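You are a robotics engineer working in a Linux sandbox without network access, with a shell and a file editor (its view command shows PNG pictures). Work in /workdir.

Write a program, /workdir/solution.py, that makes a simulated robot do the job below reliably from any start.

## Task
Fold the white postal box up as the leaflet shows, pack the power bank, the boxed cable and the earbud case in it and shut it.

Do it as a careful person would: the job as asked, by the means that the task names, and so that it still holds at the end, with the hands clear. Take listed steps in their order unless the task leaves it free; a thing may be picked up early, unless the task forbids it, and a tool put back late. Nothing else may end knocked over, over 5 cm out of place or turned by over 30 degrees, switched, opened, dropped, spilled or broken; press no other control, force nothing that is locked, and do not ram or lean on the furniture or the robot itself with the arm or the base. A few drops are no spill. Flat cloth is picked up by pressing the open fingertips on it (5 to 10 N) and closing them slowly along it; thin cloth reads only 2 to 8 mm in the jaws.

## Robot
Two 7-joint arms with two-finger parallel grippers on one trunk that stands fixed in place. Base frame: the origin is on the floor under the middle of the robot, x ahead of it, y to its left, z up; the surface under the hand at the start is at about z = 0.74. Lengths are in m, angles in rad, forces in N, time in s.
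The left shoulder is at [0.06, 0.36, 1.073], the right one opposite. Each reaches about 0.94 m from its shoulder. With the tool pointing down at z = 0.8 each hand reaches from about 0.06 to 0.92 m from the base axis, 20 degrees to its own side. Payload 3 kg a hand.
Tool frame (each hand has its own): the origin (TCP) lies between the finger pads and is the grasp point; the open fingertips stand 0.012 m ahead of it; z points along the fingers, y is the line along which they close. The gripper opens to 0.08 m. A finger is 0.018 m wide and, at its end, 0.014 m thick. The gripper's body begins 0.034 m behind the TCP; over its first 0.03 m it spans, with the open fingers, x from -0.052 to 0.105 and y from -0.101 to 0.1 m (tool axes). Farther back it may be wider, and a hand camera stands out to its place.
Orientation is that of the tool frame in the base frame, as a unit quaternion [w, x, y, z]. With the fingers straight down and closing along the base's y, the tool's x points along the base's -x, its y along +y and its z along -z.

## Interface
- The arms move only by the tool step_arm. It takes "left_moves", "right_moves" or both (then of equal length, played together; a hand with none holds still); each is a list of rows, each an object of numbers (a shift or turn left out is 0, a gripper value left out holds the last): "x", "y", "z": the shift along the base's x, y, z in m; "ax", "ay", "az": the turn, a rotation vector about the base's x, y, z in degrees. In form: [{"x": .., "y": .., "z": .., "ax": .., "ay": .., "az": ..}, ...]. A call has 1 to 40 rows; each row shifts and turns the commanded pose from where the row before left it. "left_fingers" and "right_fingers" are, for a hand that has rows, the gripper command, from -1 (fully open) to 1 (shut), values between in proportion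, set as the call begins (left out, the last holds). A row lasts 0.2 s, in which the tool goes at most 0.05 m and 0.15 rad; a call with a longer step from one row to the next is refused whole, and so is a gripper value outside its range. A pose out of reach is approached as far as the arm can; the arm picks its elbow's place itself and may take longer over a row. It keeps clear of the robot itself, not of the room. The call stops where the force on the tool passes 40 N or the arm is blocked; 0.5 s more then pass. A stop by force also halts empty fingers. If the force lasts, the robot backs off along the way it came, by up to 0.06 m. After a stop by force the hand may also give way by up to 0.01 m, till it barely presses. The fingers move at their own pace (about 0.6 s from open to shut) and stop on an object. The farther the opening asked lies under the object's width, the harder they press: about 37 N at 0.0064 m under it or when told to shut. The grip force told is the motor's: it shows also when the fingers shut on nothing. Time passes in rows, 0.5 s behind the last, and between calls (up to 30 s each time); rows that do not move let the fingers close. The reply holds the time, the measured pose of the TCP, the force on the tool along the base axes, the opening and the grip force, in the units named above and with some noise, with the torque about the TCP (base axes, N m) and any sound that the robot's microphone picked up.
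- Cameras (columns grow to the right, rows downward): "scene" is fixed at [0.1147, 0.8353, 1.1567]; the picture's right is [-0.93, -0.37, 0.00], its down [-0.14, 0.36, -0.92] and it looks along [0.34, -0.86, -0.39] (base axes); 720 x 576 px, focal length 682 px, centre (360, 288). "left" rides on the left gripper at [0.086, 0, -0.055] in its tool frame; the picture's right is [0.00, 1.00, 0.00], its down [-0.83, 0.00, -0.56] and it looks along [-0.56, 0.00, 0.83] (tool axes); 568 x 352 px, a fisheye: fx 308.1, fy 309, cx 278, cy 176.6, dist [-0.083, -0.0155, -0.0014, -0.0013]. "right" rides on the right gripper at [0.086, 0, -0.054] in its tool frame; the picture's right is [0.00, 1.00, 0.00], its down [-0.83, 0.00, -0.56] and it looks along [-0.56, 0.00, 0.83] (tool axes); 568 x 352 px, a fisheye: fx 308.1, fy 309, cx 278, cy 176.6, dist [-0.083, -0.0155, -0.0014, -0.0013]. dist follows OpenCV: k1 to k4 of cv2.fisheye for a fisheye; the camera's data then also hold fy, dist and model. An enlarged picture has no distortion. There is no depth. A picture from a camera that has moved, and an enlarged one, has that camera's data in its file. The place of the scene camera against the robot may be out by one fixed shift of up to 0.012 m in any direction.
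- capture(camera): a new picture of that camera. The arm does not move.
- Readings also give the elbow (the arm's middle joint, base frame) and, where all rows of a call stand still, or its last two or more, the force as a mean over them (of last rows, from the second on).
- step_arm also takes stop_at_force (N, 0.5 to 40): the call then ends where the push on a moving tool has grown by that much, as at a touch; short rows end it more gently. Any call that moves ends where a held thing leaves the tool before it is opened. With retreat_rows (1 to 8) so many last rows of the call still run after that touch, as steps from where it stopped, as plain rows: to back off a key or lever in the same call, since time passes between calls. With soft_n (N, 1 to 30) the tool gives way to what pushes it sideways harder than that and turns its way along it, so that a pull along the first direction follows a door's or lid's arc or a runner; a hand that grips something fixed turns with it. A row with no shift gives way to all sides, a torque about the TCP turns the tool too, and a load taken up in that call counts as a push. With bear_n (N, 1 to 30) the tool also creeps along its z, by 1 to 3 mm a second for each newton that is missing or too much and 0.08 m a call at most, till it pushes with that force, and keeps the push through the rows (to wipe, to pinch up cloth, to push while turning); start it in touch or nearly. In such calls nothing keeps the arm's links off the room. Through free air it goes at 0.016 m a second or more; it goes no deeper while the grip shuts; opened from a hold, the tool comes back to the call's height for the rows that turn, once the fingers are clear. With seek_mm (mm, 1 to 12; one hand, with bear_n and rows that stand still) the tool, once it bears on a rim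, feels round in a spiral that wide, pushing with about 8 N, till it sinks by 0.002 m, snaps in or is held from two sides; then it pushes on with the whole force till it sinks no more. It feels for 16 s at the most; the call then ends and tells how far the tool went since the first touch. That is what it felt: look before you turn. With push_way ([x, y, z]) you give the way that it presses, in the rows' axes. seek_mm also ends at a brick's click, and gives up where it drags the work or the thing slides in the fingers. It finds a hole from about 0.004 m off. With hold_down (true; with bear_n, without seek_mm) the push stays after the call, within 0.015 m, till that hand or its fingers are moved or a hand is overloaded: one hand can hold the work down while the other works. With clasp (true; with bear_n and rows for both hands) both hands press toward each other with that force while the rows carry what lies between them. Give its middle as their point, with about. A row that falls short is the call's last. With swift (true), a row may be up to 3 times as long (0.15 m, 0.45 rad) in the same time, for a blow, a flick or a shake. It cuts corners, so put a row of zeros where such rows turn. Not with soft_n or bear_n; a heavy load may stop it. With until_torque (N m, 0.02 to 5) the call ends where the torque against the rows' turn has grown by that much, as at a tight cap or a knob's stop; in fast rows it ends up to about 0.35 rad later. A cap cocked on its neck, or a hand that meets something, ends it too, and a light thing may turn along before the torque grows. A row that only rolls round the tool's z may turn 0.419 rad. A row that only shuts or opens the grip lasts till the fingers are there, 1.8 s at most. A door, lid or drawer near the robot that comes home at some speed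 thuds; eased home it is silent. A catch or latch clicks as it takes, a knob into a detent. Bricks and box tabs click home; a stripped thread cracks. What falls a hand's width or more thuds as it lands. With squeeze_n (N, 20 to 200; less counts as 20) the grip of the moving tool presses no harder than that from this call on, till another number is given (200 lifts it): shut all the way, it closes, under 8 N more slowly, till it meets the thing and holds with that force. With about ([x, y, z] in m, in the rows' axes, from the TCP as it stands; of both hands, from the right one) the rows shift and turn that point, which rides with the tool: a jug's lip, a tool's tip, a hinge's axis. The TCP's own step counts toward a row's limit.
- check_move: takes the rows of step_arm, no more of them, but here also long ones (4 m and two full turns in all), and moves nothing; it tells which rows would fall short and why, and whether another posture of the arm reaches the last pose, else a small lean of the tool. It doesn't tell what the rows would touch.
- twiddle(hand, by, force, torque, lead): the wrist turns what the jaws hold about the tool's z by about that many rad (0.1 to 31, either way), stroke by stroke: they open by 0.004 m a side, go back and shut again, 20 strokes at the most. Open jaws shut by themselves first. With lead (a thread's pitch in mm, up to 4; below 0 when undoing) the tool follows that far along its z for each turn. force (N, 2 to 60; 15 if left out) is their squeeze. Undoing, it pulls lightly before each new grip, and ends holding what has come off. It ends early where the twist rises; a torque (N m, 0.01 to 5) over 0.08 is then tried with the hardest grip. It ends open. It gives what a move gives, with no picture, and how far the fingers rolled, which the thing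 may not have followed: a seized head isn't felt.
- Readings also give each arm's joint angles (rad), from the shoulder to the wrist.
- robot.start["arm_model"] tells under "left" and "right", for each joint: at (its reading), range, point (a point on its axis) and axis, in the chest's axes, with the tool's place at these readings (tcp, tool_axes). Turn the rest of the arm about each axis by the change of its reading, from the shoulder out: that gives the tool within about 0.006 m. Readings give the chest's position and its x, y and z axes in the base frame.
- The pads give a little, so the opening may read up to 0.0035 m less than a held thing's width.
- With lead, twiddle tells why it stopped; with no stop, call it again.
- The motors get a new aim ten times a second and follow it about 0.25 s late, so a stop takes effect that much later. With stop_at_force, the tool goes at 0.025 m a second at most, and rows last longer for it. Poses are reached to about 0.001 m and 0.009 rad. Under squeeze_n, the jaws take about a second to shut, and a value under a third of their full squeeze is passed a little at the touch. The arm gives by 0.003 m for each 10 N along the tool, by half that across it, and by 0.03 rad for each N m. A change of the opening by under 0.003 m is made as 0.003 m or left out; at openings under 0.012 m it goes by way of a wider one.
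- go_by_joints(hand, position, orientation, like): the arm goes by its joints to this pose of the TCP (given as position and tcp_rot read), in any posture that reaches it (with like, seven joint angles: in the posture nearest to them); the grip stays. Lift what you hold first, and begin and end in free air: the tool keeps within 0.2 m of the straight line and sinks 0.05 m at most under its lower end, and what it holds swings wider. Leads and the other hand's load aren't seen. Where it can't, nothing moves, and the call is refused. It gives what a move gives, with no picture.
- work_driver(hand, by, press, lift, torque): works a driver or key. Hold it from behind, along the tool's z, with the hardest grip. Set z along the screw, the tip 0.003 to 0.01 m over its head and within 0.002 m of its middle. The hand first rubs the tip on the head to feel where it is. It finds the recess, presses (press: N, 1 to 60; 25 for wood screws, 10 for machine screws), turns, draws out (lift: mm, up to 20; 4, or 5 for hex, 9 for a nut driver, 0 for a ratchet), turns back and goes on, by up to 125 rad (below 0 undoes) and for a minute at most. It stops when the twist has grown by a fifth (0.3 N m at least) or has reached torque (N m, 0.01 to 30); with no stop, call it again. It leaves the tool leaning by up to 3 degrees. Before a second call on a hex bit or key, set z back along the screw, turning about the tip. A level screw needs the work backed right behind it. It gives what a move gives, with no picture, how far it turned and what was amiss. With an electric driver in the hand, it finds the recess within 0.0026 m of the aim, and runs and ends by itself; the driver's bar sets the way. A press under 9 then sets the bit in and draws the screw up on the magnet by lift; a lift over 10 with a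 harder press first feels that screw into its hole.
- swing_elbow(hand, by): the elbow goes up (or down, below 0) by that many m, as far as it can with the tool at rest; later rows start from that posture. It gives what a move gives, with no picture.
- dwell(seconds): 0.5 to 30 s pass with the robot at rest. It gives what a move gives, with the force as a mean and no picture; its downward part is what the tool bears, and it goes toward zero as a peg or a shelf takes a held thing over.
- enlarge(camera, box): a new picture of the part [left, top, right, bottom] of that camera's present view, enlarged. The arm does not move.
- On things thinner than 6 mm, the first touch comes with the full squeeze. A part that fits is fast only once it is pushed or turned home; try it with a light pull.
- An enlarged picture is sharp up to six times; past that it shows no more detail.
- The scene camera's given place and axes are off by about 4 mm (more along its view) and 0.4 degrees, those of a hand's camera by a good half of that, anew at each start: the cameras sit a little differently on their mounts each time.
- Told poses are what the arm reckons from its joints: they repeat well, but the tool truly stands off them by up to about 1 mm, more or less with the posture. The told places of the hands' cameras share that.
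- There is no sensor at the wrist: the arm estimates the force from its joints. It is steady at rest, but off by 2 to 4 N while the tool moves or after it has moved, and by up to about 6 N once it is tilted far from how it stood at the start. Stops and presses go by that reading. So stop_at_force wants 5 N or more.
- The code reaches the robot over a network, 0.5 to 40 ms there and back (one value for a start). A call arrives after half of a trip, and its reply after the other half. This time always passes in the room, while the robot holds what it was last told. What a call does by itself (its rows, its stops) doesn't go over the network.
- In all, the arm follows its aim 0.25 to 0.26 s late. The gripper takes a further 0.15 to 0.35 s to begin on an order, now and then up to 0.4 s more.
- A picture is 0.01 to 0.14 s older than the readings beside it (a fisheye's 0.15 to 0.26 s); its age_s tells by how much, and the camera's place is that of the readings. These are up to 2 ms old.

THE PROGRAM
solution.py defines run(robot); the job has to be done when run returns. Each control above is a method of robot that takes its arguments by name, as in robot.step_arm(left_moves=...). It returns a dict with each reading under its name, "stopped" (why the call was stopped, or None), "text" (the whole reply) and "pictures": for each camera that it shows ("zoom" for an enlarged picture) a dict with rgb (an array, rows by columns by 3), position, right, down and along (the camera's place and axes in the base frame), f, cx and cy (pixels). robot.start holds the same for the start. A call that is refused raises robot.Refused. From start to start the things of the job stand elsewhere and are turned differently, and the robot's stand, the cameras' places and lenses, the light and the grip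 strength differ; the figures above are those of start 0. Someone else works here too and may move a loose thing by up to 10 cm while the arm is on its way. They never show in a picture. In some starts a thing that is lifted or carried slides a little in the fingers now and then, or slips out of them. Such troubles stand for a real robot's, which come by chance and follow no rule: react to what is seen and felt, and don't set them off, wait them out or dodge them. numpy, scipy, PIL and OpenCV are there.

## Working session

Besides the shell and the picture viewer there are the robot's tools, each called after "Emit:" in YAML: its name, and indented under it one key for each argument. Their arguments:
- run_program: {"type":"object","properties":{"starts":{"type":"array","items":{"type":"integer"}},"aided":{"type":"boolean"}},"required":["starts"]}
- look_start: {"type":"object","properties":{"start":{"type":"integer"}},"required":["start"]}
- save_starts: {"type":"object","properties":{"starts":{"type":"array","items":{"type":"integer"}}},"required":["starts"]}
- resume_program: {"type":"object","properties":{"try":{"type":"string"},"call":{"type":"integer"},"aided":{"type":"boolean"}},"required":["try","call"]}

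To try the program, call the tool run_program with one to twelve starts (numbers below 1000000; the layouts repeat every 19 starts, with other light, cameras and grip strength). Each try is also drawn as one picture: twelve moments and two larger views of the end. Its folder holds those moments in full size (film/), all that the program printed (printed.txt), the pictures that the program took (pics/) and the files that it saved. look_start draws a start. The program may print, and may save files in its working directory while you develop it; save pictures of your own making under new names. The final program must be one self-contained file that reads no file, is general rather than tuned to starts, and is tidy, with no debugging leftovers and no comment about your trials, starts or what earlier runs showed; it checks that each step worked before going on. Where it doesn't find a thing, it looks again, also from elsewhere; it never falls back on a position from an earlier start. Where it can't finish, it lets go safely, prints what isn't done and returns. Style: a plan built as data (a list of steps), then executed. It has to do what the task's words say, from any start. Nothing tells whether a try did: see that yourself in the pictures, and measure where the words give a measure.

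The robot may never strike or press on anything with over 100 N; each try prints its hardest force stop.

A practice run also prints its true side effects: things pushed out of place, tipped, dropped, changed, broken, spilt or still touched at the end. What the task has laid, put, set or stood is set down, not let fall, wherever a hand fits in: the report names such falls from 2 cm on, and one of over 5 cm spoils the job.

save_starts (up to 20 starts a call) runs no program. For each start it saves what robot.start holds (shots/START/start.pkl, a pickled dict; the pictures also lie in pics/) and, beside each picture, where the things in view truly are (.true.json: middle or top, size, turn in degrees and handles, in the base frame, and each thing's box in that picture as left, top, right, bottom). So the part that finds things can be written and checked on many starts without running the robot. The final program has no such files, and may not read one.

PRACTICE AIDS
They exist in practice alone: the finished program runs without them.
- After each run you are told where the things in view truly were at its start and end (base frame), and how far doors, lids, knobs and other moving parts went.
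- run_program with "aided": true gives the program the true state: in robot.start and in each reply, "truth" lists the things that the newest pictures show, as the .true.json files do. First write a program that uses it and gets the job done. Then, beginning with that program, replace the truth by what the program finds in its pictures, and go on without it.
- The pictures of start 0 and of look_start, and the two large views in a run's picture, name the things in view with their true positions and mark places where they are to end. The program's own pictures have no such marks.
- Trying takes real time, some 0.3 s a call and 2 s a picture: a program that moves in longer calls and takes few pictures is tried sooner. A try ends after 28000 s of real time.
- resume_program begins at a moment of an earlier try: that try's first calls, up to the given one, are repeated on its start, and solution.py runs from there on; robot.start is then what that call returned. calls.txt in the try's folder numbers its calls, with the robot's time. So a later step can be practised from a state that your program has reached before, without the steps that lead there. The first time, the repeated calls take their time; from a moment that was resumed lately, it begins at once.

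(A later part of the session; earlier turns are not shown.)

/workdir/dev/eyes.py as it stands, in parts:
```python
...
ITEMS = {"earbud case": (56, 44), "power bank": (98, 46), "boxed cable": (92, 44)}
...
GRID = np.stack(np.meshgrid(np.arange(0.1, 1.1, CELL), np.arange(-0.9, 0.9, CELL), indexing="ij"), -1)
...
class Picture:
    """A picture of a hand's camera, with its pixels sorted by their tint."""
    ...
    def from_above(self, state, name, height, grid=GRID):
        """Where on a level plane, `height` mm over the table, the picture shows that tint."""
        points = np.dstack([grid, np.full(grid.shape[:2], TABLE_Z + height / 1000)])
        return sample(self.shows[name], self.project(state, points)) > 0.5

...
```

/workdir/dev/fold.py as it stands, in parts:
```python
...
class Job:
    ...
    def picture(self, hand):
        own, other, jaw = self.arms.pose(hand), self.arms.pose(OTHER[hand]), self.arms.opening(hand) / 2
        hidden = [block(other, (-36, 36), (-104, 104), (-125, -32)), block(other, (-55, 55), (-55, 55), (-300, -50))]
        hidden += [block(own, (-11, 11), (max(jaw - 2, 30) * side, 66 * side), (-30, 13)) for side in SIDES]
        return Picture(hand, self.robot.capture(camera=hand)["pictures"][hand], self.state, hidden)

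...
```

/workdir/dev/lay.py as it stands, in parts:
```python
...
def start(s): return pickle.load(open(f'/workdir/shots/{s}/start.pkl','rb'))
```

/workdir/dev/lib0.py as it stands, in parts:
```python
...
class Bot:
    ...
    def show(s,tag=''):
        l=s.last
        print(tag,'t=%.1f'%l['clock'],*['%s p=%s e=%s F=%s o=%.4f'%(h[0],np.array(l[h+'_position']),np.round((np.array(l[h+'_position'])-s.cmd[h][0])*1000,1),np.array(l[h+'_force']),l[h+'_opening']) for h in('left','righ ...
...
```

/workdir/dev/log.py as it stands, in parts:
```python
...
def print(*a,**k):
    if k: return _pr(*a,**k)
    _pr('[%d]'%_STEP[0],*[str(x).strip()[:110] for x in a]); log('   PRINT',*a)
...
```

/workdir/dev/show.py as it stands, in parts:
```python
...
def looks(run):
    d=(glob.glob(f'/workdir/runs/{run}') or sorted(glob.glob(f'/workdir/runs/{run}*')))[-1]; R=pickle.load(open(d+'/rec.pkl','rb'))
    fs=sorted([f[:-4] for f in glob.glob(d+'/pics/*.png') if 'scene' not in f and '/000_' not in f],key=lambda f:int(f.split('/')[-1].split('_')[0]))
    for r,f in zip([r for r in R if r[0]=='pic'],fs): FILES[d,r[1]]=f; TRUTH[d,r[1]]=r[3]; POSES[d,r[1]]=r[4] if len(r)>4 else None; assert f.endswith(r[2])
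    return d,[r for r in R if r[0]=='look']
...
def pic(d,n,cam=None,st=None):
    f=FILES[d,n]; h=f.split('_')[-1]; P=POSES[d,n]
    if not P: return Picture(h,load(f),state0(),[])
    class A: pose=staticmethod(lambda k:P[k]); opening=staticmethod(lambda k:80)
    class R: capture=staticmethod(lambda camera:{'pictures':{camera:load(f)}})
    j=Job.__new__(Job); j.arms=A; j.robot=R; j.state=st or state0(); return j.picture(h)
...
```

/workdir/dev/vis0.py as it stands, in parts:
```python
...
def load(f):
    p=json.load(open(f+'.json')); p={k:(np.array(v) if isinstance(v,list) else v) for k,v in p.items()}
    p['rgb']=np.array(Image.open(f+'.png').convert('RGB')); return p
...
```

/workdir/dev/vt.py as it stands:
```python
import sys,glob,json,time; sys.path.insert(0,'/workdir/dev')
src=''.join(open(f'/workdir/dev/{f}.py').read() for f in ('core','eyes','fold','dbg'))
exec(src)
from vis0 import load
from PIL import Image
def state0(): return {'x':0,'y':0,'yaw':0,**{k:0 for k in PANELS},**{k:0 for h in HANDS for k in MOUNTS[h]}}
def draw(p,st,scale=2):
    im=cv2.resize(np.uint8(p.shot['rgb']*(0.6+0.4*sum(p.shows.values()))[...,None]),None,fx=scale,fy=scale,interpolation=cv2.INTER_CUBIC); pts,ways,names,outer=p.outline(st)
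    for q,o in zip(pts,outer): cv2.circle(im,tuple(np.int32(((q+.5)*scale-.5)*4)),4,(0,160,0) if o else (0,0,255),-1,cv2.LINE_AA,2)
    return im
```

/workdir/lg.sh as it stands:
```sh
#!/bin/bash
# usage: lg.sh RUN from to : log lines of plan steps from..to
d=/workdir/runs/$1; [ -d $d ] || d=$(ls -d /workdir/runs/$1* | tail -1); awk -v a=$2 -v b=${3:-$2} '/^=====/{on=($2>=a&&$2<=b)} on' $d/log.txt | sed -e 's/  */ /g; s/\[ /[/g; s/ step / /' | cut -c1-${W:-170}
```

Emit:
run_program:
  starts: [6,1,14]
  aided: true

```text
start 6: the program ran to its end; ended at 819 s after 537 calls; force stops 0; side effects: none; picture: runs/088_start6/film.png
truly, at the start (base frame, m): white postal box middle [0.443, 0.074, 0.741], turned -156.0 degrees; power bank middle [0.431, 0.498, 0.75], turned 36.0 degrees; white postal box inside top [0.444, 0.073, 0.743], turned -156.0 degrees; boxed cable middle [0.379, -0.307, 0.75], turned -146.0 degrees; earbud case middle [0.526, -0.323, 0.75], turned -118.0 degrees; white postal box left front ear middle [0.516, 0.217, 0.741], turned to -0.0 degrees (shut 90.0, open 0.0); white postal box left side middle [0.557, 0.124, 0.741], turned to 0.0 degrees (shut 90.0, open 0.0); white postal box front wall middle [0.404, 0.165, 0.741], turned to -0.0 degrees (shut 90.0, open 0.0); white postal box wall top middle [0.393, 0.189, 0.741], turned to -0.0 degrees (shut 90.0, open 0.0); white postal box right lid wing middle [0.418, -0.151, 0.741], turned to 0.0 degrees (shut 90.0, open 0.0); white postal box lid flap middle [0.557, -0.185, 0.741], turned to 0.0 degrees (shut 90.0, open 0.0); white postal box inner wall middle [0.383, 0.212, 0.741], turned to 0.0 degrees (shut 90.0, open 0.0); white postal box lid middle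 [0.521, -0.103, 0.741], turned to 0.0 degrees (shut 90.0, open 0.0); white postal box right back ear middle [0.37, -0.066, 0.741], turned to 0.0 degrees (shut 90.0, open 0.0); white postal box back wall middle [0.483, -0.017, 0.741], turned to -0.0 degrees (shut 90.0, open 0.0); white postal box left back ear middle [0.597, 0.034, 0.741], turned to 0.0 degrees (shut 90.0, open 0.0)
truly, at the end (base frame, m): white postal box middle [0.47, 0.066, 0.741], turned -179.0 degrees; power bank middle [0.422, 0.064, 0.753], turned -89.0 degrees; white postal box inside top [0.47, 0.065, 0.743], turned -179.0 degrees; boxed cable middle [0.361, -0.383, 0.75], turned -177.0 degrees; earbud case middle [0.469, 0.095, 0.753], turned -89.0 degrees; white postal box wall top middle [0.468, 0.14, 0.787], turned to 80.7 degrees (shut 90.0, open 0.0); white postal box lid flap middle [0.477, -0.205, 0.758], turned to 66.1 degrees (shut 90.0, open 0.0); white postal box front wall middle [0.468, 0.143, 0.764], turned to 89.4 degrees (shut 90.0, open 0.0); white postal box inner wall middle [0.469, 0.136, 0.766], turned to 98.3 degrees (shut 90.0, open 0.0); white postal box left front ear middle [0.541, 0.142, 0.764], turned to 89.6 degrees (shut 90.0, open 0.0); white postal box right lid wing middle [0.379, -0.132, 0.759], turned to 93.3 degrees (shut 90.0, open 0.0); white postal box lid middle [0.475, -0.127, 0.742], turned to 0.0 degrees (shut 90.0, open 0.0); white postal box left side middle [0.572, 0.069, 0.764], turned to 89.9 degrees (shut 90.0, open 0.0); white postal box right side middle [0.369, 0.064, 0.764], turned to 90.1 degrees (shut 90.0, open 0.0); white postal box left lid wing middle [0.571, -0.127, 0.759], turned to 93.4 degrees (shut 90.0, open 0.0); white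 postal box left back ear middle [0.548, -0.005, 0.764], turned to 89.9 degrees (shut 90.0, open 0.0)
truly, parts that move: white postal box left front ear turns from 90 (shut) to 0 (open) degrees: -0 at the start, -53.2 to 153.7 on the way, 89.6 at the end; white postal box left side turns from 90 (shut) to 0 (open) degrees: 0 at the start, 0 to 152.9 on the way, 89.9 at the end; white postal box front wall turns from 90 (shut) to 0 (open) degrees: -0 at the start, -0.1 to 91.1 on the way, 89.4 at the end; white postal box wall top turns from 90 (shut) to 0 (open) degrees: -0 at the start, -0.5 to 98.1 on the way, 80.7 at the end; white postal box right lid wing turns from 90 (shut) to 0 (open) degrees: 0 at the start, 0 to 156.5 on the way, 93.3 at the end; white postal box lid flap turns from 90 (shut) to 0 (open) degrees: 0 at the start, 0 to 132.5 on the way, 66.1 at the end; white postal box inner wall turns from 90 (shut) to 0 (open) degrees: 0 at the start, 0 to 109.1 on the way, 98.3 at the end; white postal box lid turns from 90 (shut) to 0 (open) degrees: 0 at the start, -0.1 to 0.1 on the way, 0 at the end
[10] look 250 [-2.3 -5.2  0.2] fwall=38/36 fbear=-38/-28
[11] look 259 [-3.  -5.8 -0.2] fbear=-38/-28
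[11] heard click, click
[24] the arm stopped: stopped in row 4 (right hand): the held thing left the tool; the commanded pose is now the me
[24] the arm stopped: row 3 (row 3: the arm would meet the robot's body; short by 0.005 m and 0.0 rad)
[24] the arm stopped: stopped in row 2 (right hand): the arm was blocked (arm near the robot's body); the commanded
[24] the arm stopped: stopped in row 1 (right hand): the arm was blocked (arm near the robot's body); the commanded
[24] the arm stopped: stopped in row 1 (right hand): the arm was blocked (arm near the robot's body); the commanded
fside=30/25 nside=26/20 fside=91/91 nside=92/94 ffear=88/89 nfear=88/? iwall=17/10 fbear=88/90 nbear=90/? fwing=24/25 fwing=92/94 nwing=18/19 nwing=94/93 lflap=40/41 lflap=66/66
[24] NOT DONE

start 1: the program ran to its end; ended at 57 s after 43 calls; force stops 0; side effects: none; picture: runs/088_start1/film.png
truly, at the start (base frame, m): white postal box middle [0.493, 0.02, 0.741], turned -6.0 degrees; power bank middle [0.368, 0.373, 0.75], turned -45.0 degrees; white postal box inside top [0.493, 0.021, 0.743], turned -6.0 degrees; boxed cable middle [0.436, -0.239, 0.75], turned -109.0 degrees; earbud case middle [0.62, -0.185, 0.75], turned 48.0 degrees; white postal box lid middle [0.514, 0.212, 0.741], turned to 0.0 degrees (shut 90.0, open 0.0); white postal box lid flap middle [0.524, 0.301, 0.741], turned to 0.0 degrees (shut 90.0, open 0.0); white postal box right lid wing middle [0.628, 0.202, 0.741], turned to 0.0 degrees (shut 90.0, open 0.0); white postal box back wall middle [0.504, 0.118, 0.741], turned to -0.0 degrees (shut 90.0, open 0.0); white postal box left lid wing middle [0.401, 0.227, 0.741], turned to 0.0 degrees (shut 90.0, open 0.0); white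 postal box right back ear middle [0.627, 0.104, 0.741], turned to 0.0 degrees (shut 90.0, open 0.0); white postal box left back ear middle [0.381, 0.131, 0.741], turned to 0.0 degrees (shut 90.0, open 0.0); white postal box inner wall middle [0.476, -0.13, 0.741], turned to 0.0 degrees (shut 90.0, open 0.0); white postal box wall top middle [0.479, -0.105, 0.741], turned to -0.0 degrees (shut 90.0, open 0.0); box leaflet middle [0.815, 0.132, 0.873], turned -88.0 degrees; white postal box front wall middle [0.482, -0.079, 0.741], turned to -0.0 degrees (shut 90.0, open 0.0)
truly, at the end (base frame, m): white postal box middle [0.493, 0.02, 0.741], turned -6.0 degrees; power bank middle [0.368, 0.373, 0.75], turned -45.0 degrees; white postal box inside top [0.493, 0.021, 0.743], turned -6.0 degrees; boxed cable middle [0.344, -0.378, 0.75], turned 180.0 degrees; earbud case middle [0.62, -0.185, 0.75], turned 48.0 degrees; white postal box lid flap middle [0.524, 0.301, 0.741], turned to 0.0 degrees (shut 90.0, open 0.0); white postal box lid middle [0.514, 0.212, 0.741], turned to 0.0 degrees (shut 90.0, open 0.0); white postal box left lid wing middle [0.401, 0.227, 0.741], turned to 0.0 degrees (shut 90.0, open 0.0); white postal box inner wall middle [0.476, -0.13, 0.741], turned to 0.0 degrees (shut 90.0, open 0.0); white postal box right lid wing middle [0.628, 0.202, 0.741], turned to 0.0 degrees (shut 90.0, open 0.0); white postal box wall top middle [0.479, -0.105, 0.741], turned to -0.0 degrees (shut 90.0, open 0.0); white postal box left front ear middle [0.358, -0.068, 0.741], turned to -0.0 degrees (shut 90.0, open 0.0); white postal box back wall middle [0.504, 0.118, 0.741], turned to -0.0 degrees (shut 90.0, open 0.0); white postal box front wall middle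 [0.482, -0.079, 0.741], turned to -0.0 degrees (shut 90.0, open 0.0); white postal box left back ear middle [0.381, 0.131, 0.741], turned to 0.0 degrees (shut 90.0, open 0.0); white postal box right back ear middle [0.627, 0.104, 0.741], turned to 0.0 degrees (shut 90.0, open 0.0)
truly, parts that move: white postal box lid turns from 90 (shut) to 0 (open) degrees: 0 at the start, 0 to 0 on the way, 0 at the end; white postal box lid flap turns from 90 (shut) to 0 (open) degrees: 0 at the start, 0 to 0 on the way, 0 at the end; white postal box right lid wing turns from 90 (shut) to 0 (open) degrees: 0 at the start, 0 to 0 on the way, 0 at the end; white postal box back wall turns from 90 (shut) to 0 (open) degrees: -0 at the start, -0 to -0 on the way, -0 at the end; white postal box left lid wing turns from 90 (shut) to 0 (open) degrees: 0 at the start, 0 to 0 on the way, 0 at the end; white postal box right back ear turns from 90 (shut) to 0 (open) degrees: 0 at the start, 0 to 0 on the way, 0 at the end; white postal box left back ear turns from 90 (shut) to 0 (open) degrees: 0 at the start, 0 to 0 on the way, 0 at the end; white postal box inner wall turns from 90 (shut) to 0 (open) degrees: 0 at the start, 0 to 0 on the way, 0 at the end
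[1] the arm stopped: row 2 (row 2: the arm would meet the robot's body; short by 0.006 m and 0.0 rad)
[1] the arm stopped: row 1 (row 1: the arm would meet the robot's body; short by 0.015 m and 0.0 rad)
[1] the arm stopped: row 1 (row 1: the arm would meet the robot's body; short by 0.015 m and 0.0 rad)
[1] the arm stopped: row 1 (row 1: the arm would meet the robot's body; short by 0.015 m and 0.0 rad)
[1] the arm stopped: row 1 (row 1: the arm would meet the robot's body; short by 0.015 m and 0.0 rad)

[1] NOT DONE

start 14: the program ran to its end; ended at 832 s after 559 calls; force stops 0; side effects: none; picture: runs/088_start14/film.png
truly, at the start (base frame, m): white postal box middle [0.479, -0.002, 0.741], turned 21.0 degrees; power bank middle [0.619, 0.498, 0.75], turned -115.0 degrees; white postal box inside top [0.479, 0.0, 0.743], turned 21.0 degrees; boxed cable middle [0.415, -0.268, 0.75], turned -88.0 degrees; earbud case middle [0.592, -0.249, 0.75], turned -175.0 degrees; white postal box right lid wing middle [0.514, 0.223, 0.741], turned to 0.0 degrees (shut 90.0, open 0.0); white postal box right back ear middle [0.559, 0.136, 0.741], turned to 0.0 degrees (shut 90.0, open 0.0); white postal box inner wall middle [0.534, -0.142, 0.741], turned to -0.0 degrees (shut 90.0, open 0.0); box leaflet middle [0.866, 0.166, 0.873], turned -100.0 degrees; white postal box wall top middle [0.525, -0.118, 0.741], turned to -0.0 degrees (shut 90.0, open 0.0); white postal box right side middle [0.595, 0.044, 0.741], turned to 0.0 degrees (shut 90.0, open 0.0); white postal box front wall middle [0.515, -0.094, 0.741], turned to -0.0 degrees (shut 90.0, open 0.0); white postal box right front ear middle [0.632, -0.051, 0.741], turned to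 -0.0 degrees (shut 90.0, open 0.0); white postal box lid middle [0.409, 0.178, 0.741], turned to -0.0 degrees (shut 90.0, open 0.0); white postal box back wall middle [0.443, 0.091, 0.741], turned to -0.0 degrees (shut 90.0, open 0.0); white postal box lid flap middle [0.376, 0.262, 0.741], turned to 0.0 degrees (shut 90.0, open 0.0)
truly, at the end (base frame, m): white postal box middle [0.511, -0.06, 0.741], turned 2.0 degrees; power bank middle [0.619, 0.498, 0.75], turned -115.0 degrees; white postal box inside top [0.511, -0.058, 0.743], turned 2.0 degrees; boxed cable middle [0.404, -0.438, 0.75], turned -180.0 degrees; earbud case middle [0.511, -0.08, 0.753], turned -89.0 degrees; white postal box wall top middle [0.513, -0.134, 0.787], turned to 81.1 degrees (shut 90.0, open 0.0); white postal box inner wall middle [0.512, -0.13, 0.765], turned to 97.9 degrees (shut 90.0, open 0.0); white postal box front wall middle [0.513, -0.137, 0.764], turned to 89.4 degrees (shut 90.0, open 0.0); white postal box right side middle [0.612, -0.058, 0.764], turned to 90.3 degrees (shut 90.0, open 0.0); white postal box left side middle [0.409, -0.063, 0.764], turned to 90.1 degrees (shut 90.0, open 0.0); white postal box right back ear middle [0.585, 0.015, 0.764], turned to 90.4 degrees (shut 90.0, open 0.0); white postal box left back ear middle [0.433, 0.011, 0.764], turned to 89.2 degrees (shut 90.0, open 0.0); white postal box back wall middle [0.508, 0.039, 0.742], turned to 0.0 degrees (shut 90.0, open 0.0); white postal box lid flap middle [0.503, 0.212, 0.758], turned to 64.3 degrees (shut 90.0, open 0.0); white postal box lid middle [0.505, 0.133, 0.742], turned to -0.0 degrees (shut 90.0, open 0.0); white postal box right lid wing middle [0.602, 0.138, 0.759],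 turned to 92.6 degrees (shut 90.0, open 0.0)
truly, parts that move: white postal box right lid wing turns from 90 (shut) to 0 (open) degrees: 0 at the start, 0 to 155.3 on the way, 92.6 at the end; white postal box right back ear turns from 90 (shut) to 0 (open) degrees: 0 at the start, -50.9 to 154.2 on the way, 90.4 at the end; white postal box inner wall turns from 90 (shut) to 0 (open) degrees: -0 at the start, -0 to 110.2 on the way, 97.9 at the end; white postal box wall top turns from 90 (shut) to 0 (open) degrees: -0 at the start, -0 to 98.2 on the way, 81.1 at the end; white postal box right side turns from 90 (shut) to 0 (open) degrees: 0 at the start, 0 to 152.2 on the way, 90.3 at the end; white postal box front wall turns from 90 (shut) to 0 (open) degrees: -0 at the start, -0.2 to 91.2 on the way, 89.4 at the end; white postal box right front ear turns from 90 (shut) to 0 (open) degrees: -0 at the start, -50.9 to 155.2 on the way, 89.6 at the end; white postal box lid turns from 90 (shut) to 0 (open) degrees: -0 at the start, -0.2 to 0.2 on the way, -0 at the end
[11] heard click, click
[22] the earbud case isn't where it was set down
[22] look x2 445 [-0.5 -9.6 -0.2] nbear=96/89
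[22] the earbud case isn't where it was
[22] look x2 478 [-0.2 -9.4 -0.1] nbear=96/89
[22] the earbud case isn't where it was
[22] look x2 511 [ 0.  -9.1 -0.1] nbear=96/89
[22] the earbud case isn't where it was
[22] look x2 544 [-0.2 -9.3 -0.2] nbear=96/89
[22] the earbud case isn't where it was
fside=15/25 nside=18/20 fside=93/91 nside=94/93 ffear=92/91 nfear=92/? iwall=13/12 fwall=40/37 fbear=94/90 nbear=96/? fwing=24/26 fwing=93/93 nwing=15/16 nwing=95/95 lflap=21/21 lflap=64/64
[22] NOT DONE
```

```bash
cd /workdir && ./lg.sh 088_start1 1 | head -32 | cut -c1-130; ./lg.sh 088_start6 24 | grep -v ITEM | head -42 | cut -c1-150; ./lg.sh 088_start14 22 | head -26 | cut -c1-130; ls runs/088_start14/pics | grep png | tr '\n' ' ' | cut -c900-1500
```

```text
===== 1 make room for the blank call 13
14 t20 *L [-28. 309.3 229.8] F[0 0 1] o80 j6 1.4 1.3
15 t22 *W [47.6 -345.5 230.3] F[1 0 -1] o80 j6 1.4 1.4
16 t24 go_b *W [46.7 -346.2 230.3] F[2 1 1] o80 j6 1.4 1.4
17 t26 *W [37.6 -257.9 169.9] F[1 0 0] o80 j6 1.4 1.2
18 t27 *W [-27.1 -266.2 150.4] F[1 1 1] o80 j6 1.4 1.2
 ITEM boxed cable [-1.7 -1.2] 1 doubt 1.2
20 t29 *W [-27.1 -265.4 59.8] F[2 1 1] o80 j6 1.4 1.0
 ITEM boxed cable [-1.9 -0.9] 1 doubt 1.5
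22 t32 *W [-27.3 -265.2 6. ] F[2 0 0] o66 j6 1.4 1.0
23 t34 *W [-27.3 -265.3 6. ] F[2 -1 1] o43 j6 1.4 1.0
24 t35 dwel j6 1.4 1.0
25 t40 *W [-103.1 -412.1 36.6] F[1 2 -1] o43 j6 1.4 0.1
26 t42 *W [-103. -412.7 5.8] F[1 0 1] o43 stopped in row 7 (right hand): the force on the tool changed by as much as was asked; th
27 t44 *W [-103. -412.7 5.8] F[1 0 1] o51 j6 1.4 0.2
28 t45 *W [-103.8 -412.7 36.3] F[1 0 -1] o51 j6 1.4 0.1
 PRINT the arm stopped: row 2 (row 2: the arm would meet the robot's body; short by 0.006 m and 0.0 rad)
29 t45 *L [-28.2 309.1 229.7] F[0 0 0] o80 j6 1.4 0.1
30 t46 *W [-103.7 -412.6 36.2] F[1 0 -1] o58 j6 1.4 0.1
31 t47 *W [-103.7 -412.7 36.2] F[1 0 -1] o58 j6 1.4 0.1
 PRINT the arm stopped: row 1 (row 1: the arm would meet the robot's body; short by 0.015 m and 0.0 rad)
32 t48 *L [-28.2 309.2 229.7] F[0 0 0] o80 j6 1.4 0.1
33 t49 *W [-103.7 -412.6 36.2] F[1 0 -1] o65 j6 1.4 0.1
34 t50 *W [-103.7 -412.7 36.2] F[1 0 -1] o65 j6 1.4 0.1
 PRINT the arm stopped: row 1 (row 1: the arm would meet the robot's body; short by 0.015 m and 0.0 rad)
35 t50 *L [-28.2 309.2 229.7] F[0 0 0] o80 j6 1.4 0.1
36 t51 *W [-103.7 -412.6 36.2] F[1 0 -1] o72 j6 1.4 0.1
37 t52 *W [-103.7 -412.7 36.2] F[1 0 -1] o72 j6 1.4 0.1
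 PRINT the arm stopped: row 1 (row 1: the arm would meet the robot's body; short by 0.015 m and 0.0 rad)
38 t53 *L [-28.2 309.2 229.7] F[0 0 0] o80 j6 1.4 0.1
39 t54 *W [-103.7 -412.6 36.2] F[1 0 -1] o79 j6 1.4 0.1
40 t55 *W [-103.7 -412.7 36.2] F[1 0 -1] o79 j6 1.4 0.1
===== 24 pack the boxed cable call 479
480 t750 *W [0. -125.9 169.9] F[-1 -1 0] o80 j6 1.5 1.5
 LOOK (481, 'left') [-0.4 -0.5 -0.3] | x 0.4698 y 0.0670 yaw -178.90
 AGREE [473.9 32603. 781. ]
483 t751 *W [9.5 -262.9 170.2] F[-1 0 -2] o80 j6 1.5 1.5
484 t752 *L [-2.5 397.3 169.7] F[1 -1 0] o80 j6 1.5 1.5
485 t755 go_b *L [-2.4 397.3 170.2] F[-1 -1 0] o80 j6 1.5 1.3
486 t756 *L [-4. 448.7 169.5] F[0 -1 2] o80 j6 1.5 1.3
487 t758 *L [-121.9 446.6 149.7] F[0 -1 -1] o80 j6 1.5 0.9
489 t761 *L [-122.7 446.8 60.1] F[0 0 0] o80 j6 1.5 0.1
491 t765 *L [-122.3 446.4 6.1] F[-1 -1 2] o66 j6 1.5 0.2
492 t767 *L [-122.3 446.3 6.1] F[0 -1 2] o43 j6 1.5 0.2
493 t768 dwel j6 1.5 0.2
494 t769 *L [-123.1 446.4 61.9] F[0 0 0] o38 stopped in row 4 (right hand): the held thing left the tool; the commanded pose is now the measured one j
 PRINT the arm stopped: stopped in row 4 (right hand): the held thing left the tool; the commanded pose is now the measured one
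495 t770 *W [9.5 -263.4 170.1] F[-2 -1 -2] o80 j6 1.5 0.2
496 t771 *L [-123.2 446.4 61.9] F[-1 0 0] o20 j6 1.5 0.2
497 t772 *L [-123.4 446.6 79.9] F[0 -1 0] o20 j6 1.5 0.3
498 t774 *L [-1. 337.2 169.9] F[-1 -1 0] o80 j6 1.5 0.8
499 t777 go_b *L [-1. 337.1 170.2] F[0 0 0] o80 j6 1.5 1.1
500 t778 *W [7. -117.3 170.2] F[-1 -1 -1] o80 j6 1.5 1.1
501 t780 go_b *W [7. -118.2 169.8] F[-1 -3 -1] o80 j6 0.8 1.1
502 t782 *W [7. -118.6 350.6] F[-1 -1 -2] o80 *L [-1.9 337.5 350. ] F[1 -1 0] o80 j6 1.3 1.5
503 t785 *W [4.2 -183. 389.1] F[0 -2 -1] o80 *L [-5.6 316.2 389.3] F[-1 -1 0] o80 j6 1.3 1.4
506 t786 *W [-55.9 -183.7 389.4] F[0 -1 -1] o80 *L [-65.8 315.3 389.7] F[-1 0 4] o80 j6 1.7 1.7
 LOOK (508, 'right') [0.9 -0.9 -0.4] | x 0.4711 y 0.0674 yaw -178.91
 AGREE [510.2 18323.5 581.8]
510 t790 *L [-6.6 337.2 170.3] F[0 3 2] o80 j6 1.7 1.1
511 t792 go_b *L [-2. 337.1 169.7] F[-2 0 -1] o80 j6 1.7 1.1
512 t794 *W [2.5 -118.3 170.7] F[0 -1 0] o80 j6 1.2 1.1
513 t796 go_b *W [6.3 -117.6 169.7] F[0 -2 0] o80 j6 0.8 1.1
 LOOK (515, 'right') [-0. -0.4 -0.4] | x 0.4701 y 0.0669 yaw -179.00
 AGREE [411.5 30699.5 808. ]
 LOOK (517, 'left') [0.6 -0.2 -0.3] | x 0.4708 y 0.0668 yaw -178.87
 AGREE [496.7 33884. 843. ]
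519 t799 *W [9.9 -262.4 170.2] F[0 -1 -1] o80 j6 0.9 1.1
520 t800 *L [-4.5 397.3 170.1] F[-1 -4 3] o80 j6 0.9 1.2
521 t802 go_b *L [-3.5 397. 170. ] F[2 -1 1] o80 j6 0.9 1.3
522 t804 *L [-4.5 449.6 170.3] F[2 -1 1] o80 j6 0.9 1.4
523 t808 *L [-138.9 448.7 150. ] F[1 -2 2] o80 j6 0.9 0.8
525 t810 *L [-138.4 448.7 65. ] F[0 -1 1] o80 j6 0.9 0.2
 PRINT the arm stopped: row 3 (row 3: the arm would meet the robot's body; short by 0.005 m and 0.0 rad)
===== 22 pack the earbud case call 405
 LOOK (406, 'right') [-0.4 2.5 -0.5] | x 0.5103 y -0.0578 yaw 0.96
 AGREE [328.6 34286. 416. ]
408 t654 *L [6.5 391.5 190.2] F[-2 0 0] o80 j6 1.0 0.7
409 t656 *W [-4.7 -271.3 171. ] F[2 1 1] o80 j6 1.0 0.6
410 t661 go_b *W [-4.9 -272.6 169.6] F[2 -2 1] o80 j6 1.0 1.3
411 t662 *W [-5.8 -302.1 170.7] F[2 0 0] o80 j6 1.0 1.3
412 t664 *W [137.6 -304.6 150.5] F[1 0 0] o80 j6 1.0 1.3
 ITEM earbud case [-2.7 0.5] 0 doubt 4.4
414 t665 *W [138.1 -305. 60.3] F[3 0 0] o80 j6 1.0 1.2
 ITEM earbud case [-4.5 0.6] 0 doubt 5.0
416 t668 *W [135.7 -304.7 6.3] F[2 -1 1] o66 j6 1.0 1.2
417 t671 *W [135.7 -304.6 6.3] F[2 -1 1] o44 j6 1.0 1.2
418 t672 dwel j6 1.0 1.2
419 t677 *W [-0.2 -26.7 65.6] F[2 -1 -1] o44 j6 1.0 1.3
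 STICK 25
421 t680 *W [-0.1 -26.4 9.4] F[3 -3 2] o44 stopped in row 12 (right hand): the force on the tool changed by as much as was asked; 
422 t682 *W [-0.1 -26.4 9.4] F[3 -3 2] o51 j6 1.0 1.2
423 t683 *W [-0.4 -26.9 80.2] F[2 -2 1] o51 j6 1.0 1.3
424 t685 *W [-0.6 -26.4 130. ] F[1 0 0] o80 j6 1.0 1.3
 PRINT the earbud case isn't where it was set down
426 t686 *L [6.7 391.9 190.1] F[-1 0 0] o80 j6 1.0 1.3
427 t686 *W [-0.6 -26.5 129.9] F[1 0 0] o80 j6 1.0 1.3
428 t687 *L [4.4 330.8 170.5] F[0 0 0] o80 j6 1.0 1.3
429 t689 go_b *L [5.6 327.8 169.7] F[0 1 0] o80 j6 0.9 1.3
430 t691 *W [-2.7 -126.3 170.5] F[1 -1 1] o80 j6 0.9 1.4
g 365_left.png 366_scene.png 382_left.png 383_scene.png 393_left.png 394_scene.png 406_left.png 407_scene.png 427_left.png 428_scene.png 438_left.png 439_scene.png 440_right.png 441_scene.png 447_right.png 449_right.png 454_right.png 459_right.png 469_left.png 470_right.png 472_left.png 473_right.png 474_scene.png 479_left.png 480_right.png 481_scene.png 483_right.png 484_scene.png 490_right.png 492_right.png 502_left.png 503_right.png 505_left.png 506_right.png 507_scene.png 512_left.png 513_right.png 514_scene.png 516_right.png 517_scene.png 523_right.png 525_right.png 535_left.png 536_right.
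```

```bash
cd /workdir && python3 - <<'P'
import pickle,glob
s=pickle.load(open(sorted(glob.glob('shots/*/start.pkl'))[0],'rb'))
print([j['range'] for j in s['arm_model']['left']['joints']] if 'joints' in s['arm_model']['left'] else s['arm_model']['left'])
P
cat > dev/t3.py <<'P'
exec(open('/workdir/dev/show.py').read().split("if __name__")[0])
d,L=looks(sys.argv[1]); st=L[-1][5]; ims=[]
COL={'table':(150,100,50),'card':(255,255,255),'earbud case':(160,0,255),'power bank':(255,0,0),'boxed cable':(0,200,200)}
for n in map(int,sys.argv[2:]):
    p=pic(d,n,None,st); m=sum(p.shows[k][...,None]*np.array(c) for k,c in COL.items())
    ims.append(np.hstack([p.shot['rgb'],np.uint8(m)]))
Image.fromarray(np.vstack(ims)).save('/workdir/pics/t.png')
P
python3 dev/t3.py 088_start14 415 425 434 444
```

```text
{'at': [0.27524, 0.23946, 0.07034, 1.8586, -0.01937, 1.04266, 0.35186], 'range': [[-2.86234, 2.86234], [-1.72788, 1.72788], [-2.86234, 2.86234], [0.10472, 3.03687], [-2.86234, 2.86234], [-0.57596, 3.12414], [-3.64774, 2.07694]], 'point': [[0.06, 0.36, 0.0], [0.06, 0.36, 0.0], [0.1321, 0.3396, 0.307], [0.2075, 0.3123, 0.2875], [0.5584, 0.1846, 0.1658], [0.5584, 0.1846, 0.1658], [0.6411, 0.1541, 0.0589]], 'axis': [[0.0, 0.0, -1.0], [0.2718, 0.9623, 0.0], [-0.2283, 0.0645, -0.9715], [0.3369, 0.9414, -0.0167], [-0.8111, 0.2992, 0.5026], [0.3461, 0.9382, 0.0001], [-0.0014, 0.0004, 1.0]], 'slides': [False, False, False, False, False, False, False], 'tcp': [0.6413, 0.154, -0.0411], 'tool_axes': [[-1.0, 0.0016, -0.0015], [0.0016, 1.0, -0.0004], [0.0014, -0.0004, -1.0]]}
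```

View /workdir/pics/t.png

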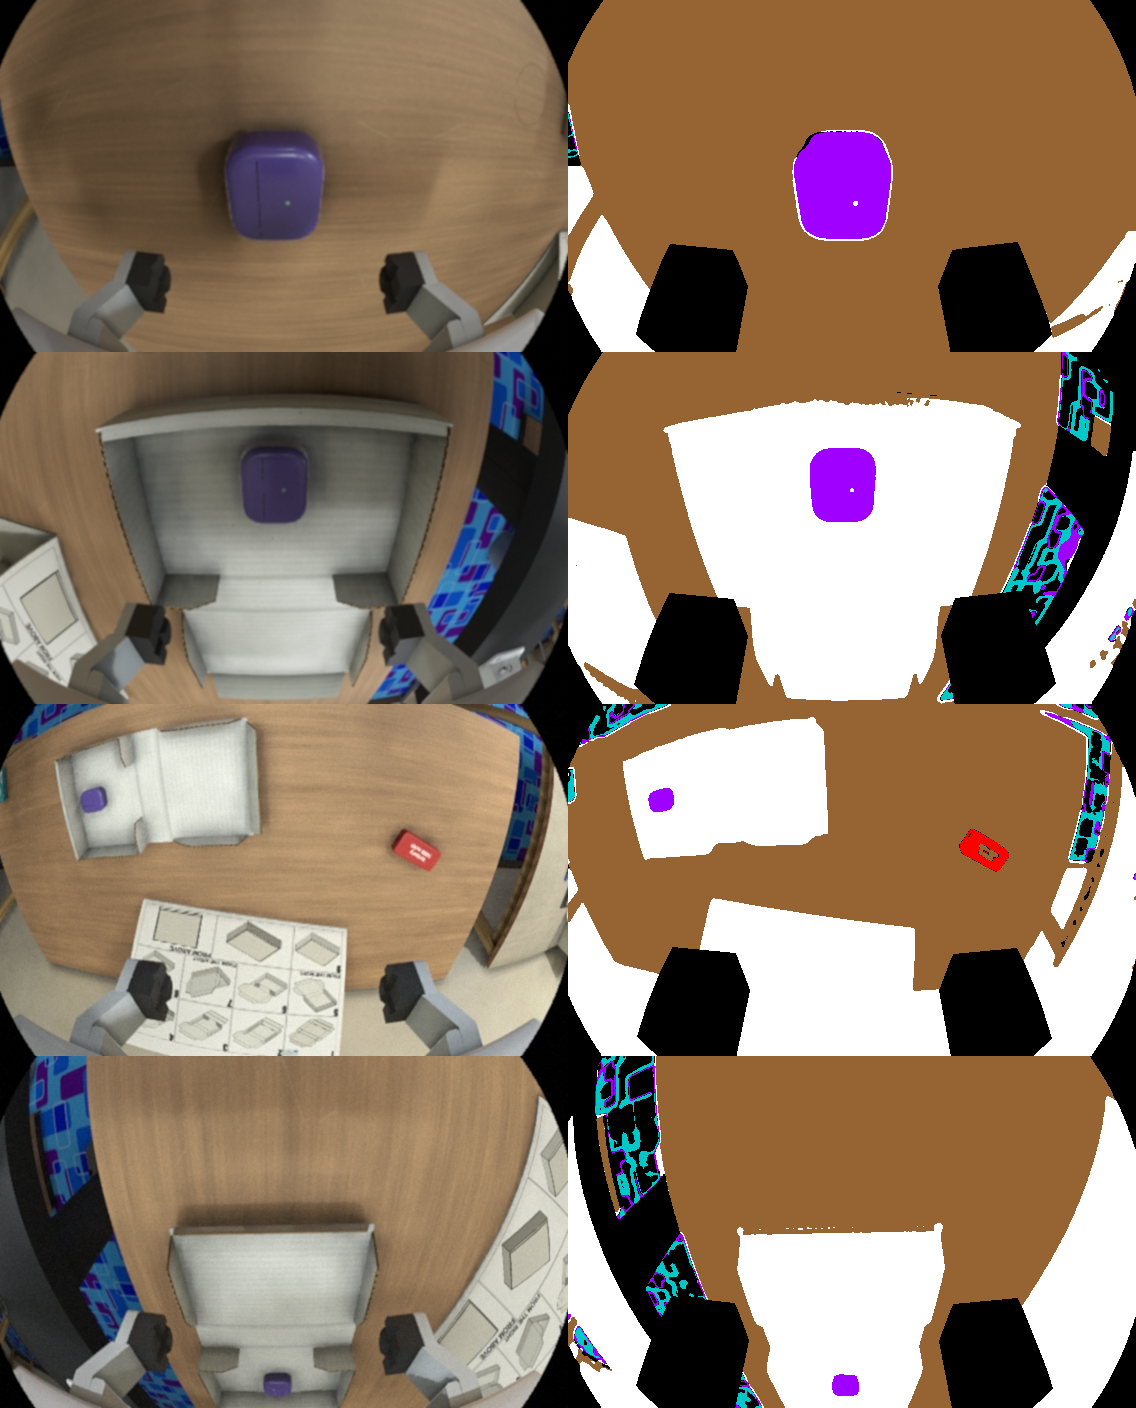

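```bash
cd /workdir && cat > dev/t4.py <<'P'
exec(open('/workdir/dev/show.py').read().split("if __name__")[0])
from collections import defaultdict
def fi(state,picture,name,within,lo,hi):
    def lp(grid,allowed):
        m=picture.from_above(state,name,hi,grid)&~picture.from_above(state,'table',lo,grid)&~picture.from_above(state,'card',lo,grid)
        patch=np.uint8(m&allowed)
        _,labels,stats,_=cv2.connectedComponentsWithStats(cv2.morphologyEx(patch,cv2.MORPH_CLOSE,np.ones((5,5))))
        return grid[labels==1+stats[1:,4].argmax()] if len(stats)>1 else None
    r=lp(GRID,within)
    if r is None: return None
    grid=r.mean(0)+np.stack(np.meshgrid(*[np.arange(-0.08,0.08,0.0006)]*2,indexing='ij'),-1)
    p=lp(grid,True)
    if p is None: return None
    m,s,a=cv2.minAreaRect(np.float32(1000*p)); return np.array(m),np.sort(s)[::-1],(a+90*(s[1]>s[0]))%180
out=defaultdict(list)
for d in sorted(glob.glob('/workdir/runs/08[678]*'))+sorted(glob.glob('/workdir/runs/07[378]*')):
    R=pickle.load(open(d+'/rec.pkl','rb'))
    fs=sorted([f[:-4] for f in glob.glob(d+'/pics/*.png') if 'scene' not in f and '/000_' not in f],key=lambda f:int(f.split('/')[-1].split('_')[0]))
    st=[r for r in R if r[0]=='look'][0][5]; seen=set()
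    for r,f in zip([r for r in R if r[0]=='pic'],fs):
        if not f.endswith(r[2]): break
        sh=load(f); T={t['name']:t for t in r[3] or []}; p=None
        for n in ITEMS:
            if n not in T or T[n]['centre'][2]>0.76: continue
            c=np.array(T[n]['centre']); dist=np.linalg.norm(c-sh['position']); key=(n,*np.round(sh['position'],2),*np.round(c,2))
            v=(c-sh['position'])/dist
            if v@sh['along']<0.85 or key in seen: continue
            seen.add(key); p=p or Picture(r[2],sh,st,[]); W=np.linalg.norm(GRID-c[:2],axis=-1)<0.15
            for lo,hi in ((4,19),(6,18),(8,16)):
                q=fi(st,p,n,W,lo,hi)
                if q is not None: out[n,'near' if dist<0.25 else 'far','box' if c[2]>0.752 else 'table',lo,hi].append([np.linalg.norm(q[0]-1000*c[:2]),*(q[1]-ITEMS[n]),abs((q[2]-T[n]['yaw']+90)%180-90)])
for k in sorted(out):
    a=np.array(out[k]); print(k,len(a),'pos',np.percentile(a[:,0],[50,100]),'L',np.percentile(a[:,1],[0,50,100]),'W',np.percentile(a[:,2],[0,50,100]),'ang',np.percentile(a[:,3],[50,100]))
P
python3 dev/t4.py
```

```text
('boxed cable', 'far', 'box', 4, 19) 7 pos [ 8.4 11.1] L [-5.  -1.4 10.9] W [1.6 2.2 2.9] ang [0.  0.8]
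('boxed cable', 'far', 'box', 6, 18) 7 pos [ 8.3 11.1] L [-2.6  1.  16.3] W [2.2 2.8 3.4] ang [0.  0.8]
('boxed cable', 'far', 'box', 8, 16) 7 pos [ 8.6 11.8] L [ 1.6  5.2 23.4] W [3.4 3.4 4.5] ang [0. 1.]
('boxed cable', 'far', 'table', 4, 19) 58 pos [  2.7 138.4] L [-58.8  -0.1  68.2] W [-15.7   0.6  86.8] ang [ 0.6 90. ]
('boxed cable', 'far', 'table', 6, 18) 58 pos [  2.7 138.3] L [-58.8   0.1  67.6] W [-15.7   1.   89.6] ang [ 0.6 90. ]
('boxed cable', 'far', 'table', 8, 16) 58 pos [  2.5 138.3] L [-58.8   0.7  67.6] W [-15.7   1.5  60.5] ang [ 0.4 90. ]
('boxed cable', 'near', 'table', 4, 19) 30 pos [1.8 3.9] L [-0.1  1.1  2.8] W [-1.2  0.   0.4] ang [0.4 2. ]
('boxed cable', 'near', 'table', 6, 18) 30 pos [1.6 3.4] L [0.4 2.1 5.2] W [-0.8  0.3  0.5] ang [0.4 1.1]
('boxed cable', 'near', 'table', 8, 16) 30 pos [1.1 2.3] L [1.6 3.9 8.8] W [-0.3  0.8  1.3] ang [0.4 1.1]
('earbud case', 'far', 'box', 4, 19) 24 pos [ 6.8 14.4] L [-14.   -5.3   0.4] W [-14.   -4.4  -0.2] ang [ 1. 90.]
('earbud case', 'far', 'box', 6, 18) 24 pos [ 6.5 14.1] L [-13.4  -4.5   6.4] W [-11.6  -3.1   0.2] ang [ 1. 90.]
('earbud case', 'far', 'box', 8, 16) 24 pos [ 6.8 14.4] L [-12.2  -3.   14.8] W [-8.  -1.4  1. ] ang [ 1. 90.]
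('earbud case', 'far', 'table', 4, 19) 67 pos [2.5 6.6] L [-6.2 -3.   0.9] W [-10.9  -2.4  -0.4] ang [ 0.8 16.5]
('earbud case', 'far', 'table', 6, 18) 67 pos [2.6 6.3] L [-4.4 -2.   6. ] W [-10.6  -1.8   4.6] ang [ 0.7 15.6]
('earbud case', 'far', 'table', 8, 16) 67 pos [2.5 5.6] L [-2.6 -0.2 14.2] W [-9.3 -1.1 11.2] ang [ 0.9 88.6]
('earbud case', 'near', 'box', 4, 19) 6 pos [2.7 3.3] L [-8.  -5.3 -2.2] W [-3.2 -2.3 -0.5] ang [1. 1.]
('earbud case', 'near', 'box', 6, 18) 6 pos [2.6 2.8] L [-6.8 -4.4 -2. ] W [-2.  -2.  -0.2] ang [1. 1.]
('earbud case', 'near', 'box', 8, 16) 6 pos [3.1 3.5] L [-5.  -2.1 -1. ] W [-2.  -0.5  0.4] ang [1.  1.1]
('earbud case', 'near', 'table', 4, 19) 31 pos [ 2.  56.7] L [-5.  -3.1 -2. ] W [-3.2 -2.3 -1.2] ang [0.2 3. ]
('earbud case', 'near', 'table', 6, 18) 31 pos [ 2.  56.5] L [-3.8 -1.4 -0. ] W [-2.6 -2.  -1.2] ang [0.2 2.5]
('earbud case', 'near', 'table', 8, 16) 31 pos [ 2.  56.9] L [-2.   0.4  3. ] W [-2.1 -1.4 -0.2] ang [0.1 1.4]
('power bank', 'far', 'box', 4, 19) 10 pos [ 8.7 13.6] L [-12.2  -7.8   5.8] W [-17.2  -0.6   0.7] ang [1.  1.8]
('power bank', 'far', 'box', 6, 18) 10 pos [ 8.1 13.2] L [-9.8 -4.6 13. ] W [-14.8  -0.1   0.8] ang [0.9 1.6]
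('power bank', 'far', 'box', 8, 16) 10 pos [ 7.9 12.6] L [-2.8 -1.1 20.8] W [-0.   0.8  1.2] ang [0.8 2.4]
('power bank', 'far', 'table', 4, 19) 25 pos [ 1.7 30.2] L [-28.7   1.3   5.7] W [-16.6   2.1   3.3] ang [ 0.4 26.8]
('power bank', 'far', 'table', 6, 18) 25 pos [ 1.7 30.4] L [-27.    2.2   7.2] W [-14.8   3.    3.8] ang [ 0.5 26.8]
('power bank', 'far', 'table', 8, 16) 25 pos [ 1.6 30.7] L [-23.4   3.9   9.9] W [-12.9   3.7   4.7] ang [ 0.4 26.8]
('power bank', 'near', 'box', 4, 19) 1 pos [0.5 0.5] L [0.2 0.2 0.2] W [0.7 0.7 0.7] ang [0.2 0.2]
('power bank', 'near', 'box', 6, 18) 1 pos [1.4 1.4] L [-0.2 -0.2 -0.2] W [1.4 1.4 1.4] ang [1. 1.]
('power bank', 'near', 'box', 8, 16) 1 pos [1.7 1.7] L [1. 1. 1.] W [1.4 1.4 1.4] ang [1. 1.]
('power bank', 'near', 'table', 4, 19) 6 pos [0.6 1.3] L [-0.8  0.1  0.3] W [-0.2  0.4  0.6] ang [0.8 0.9]
('power bank', 'near', 'table', 6, 18) 6 pos [0.8 1.5] L [-0.   1.1  1.7] W [0.3 0.7 0.8] ang [0.7 0.9]
('power bank', 'near', 'table', 8, 16) 6 pos [1.5 2.3] L [1.4 3.1 4.1] W [1.2 1.4 1.4] ang [0.8 0.9]
```

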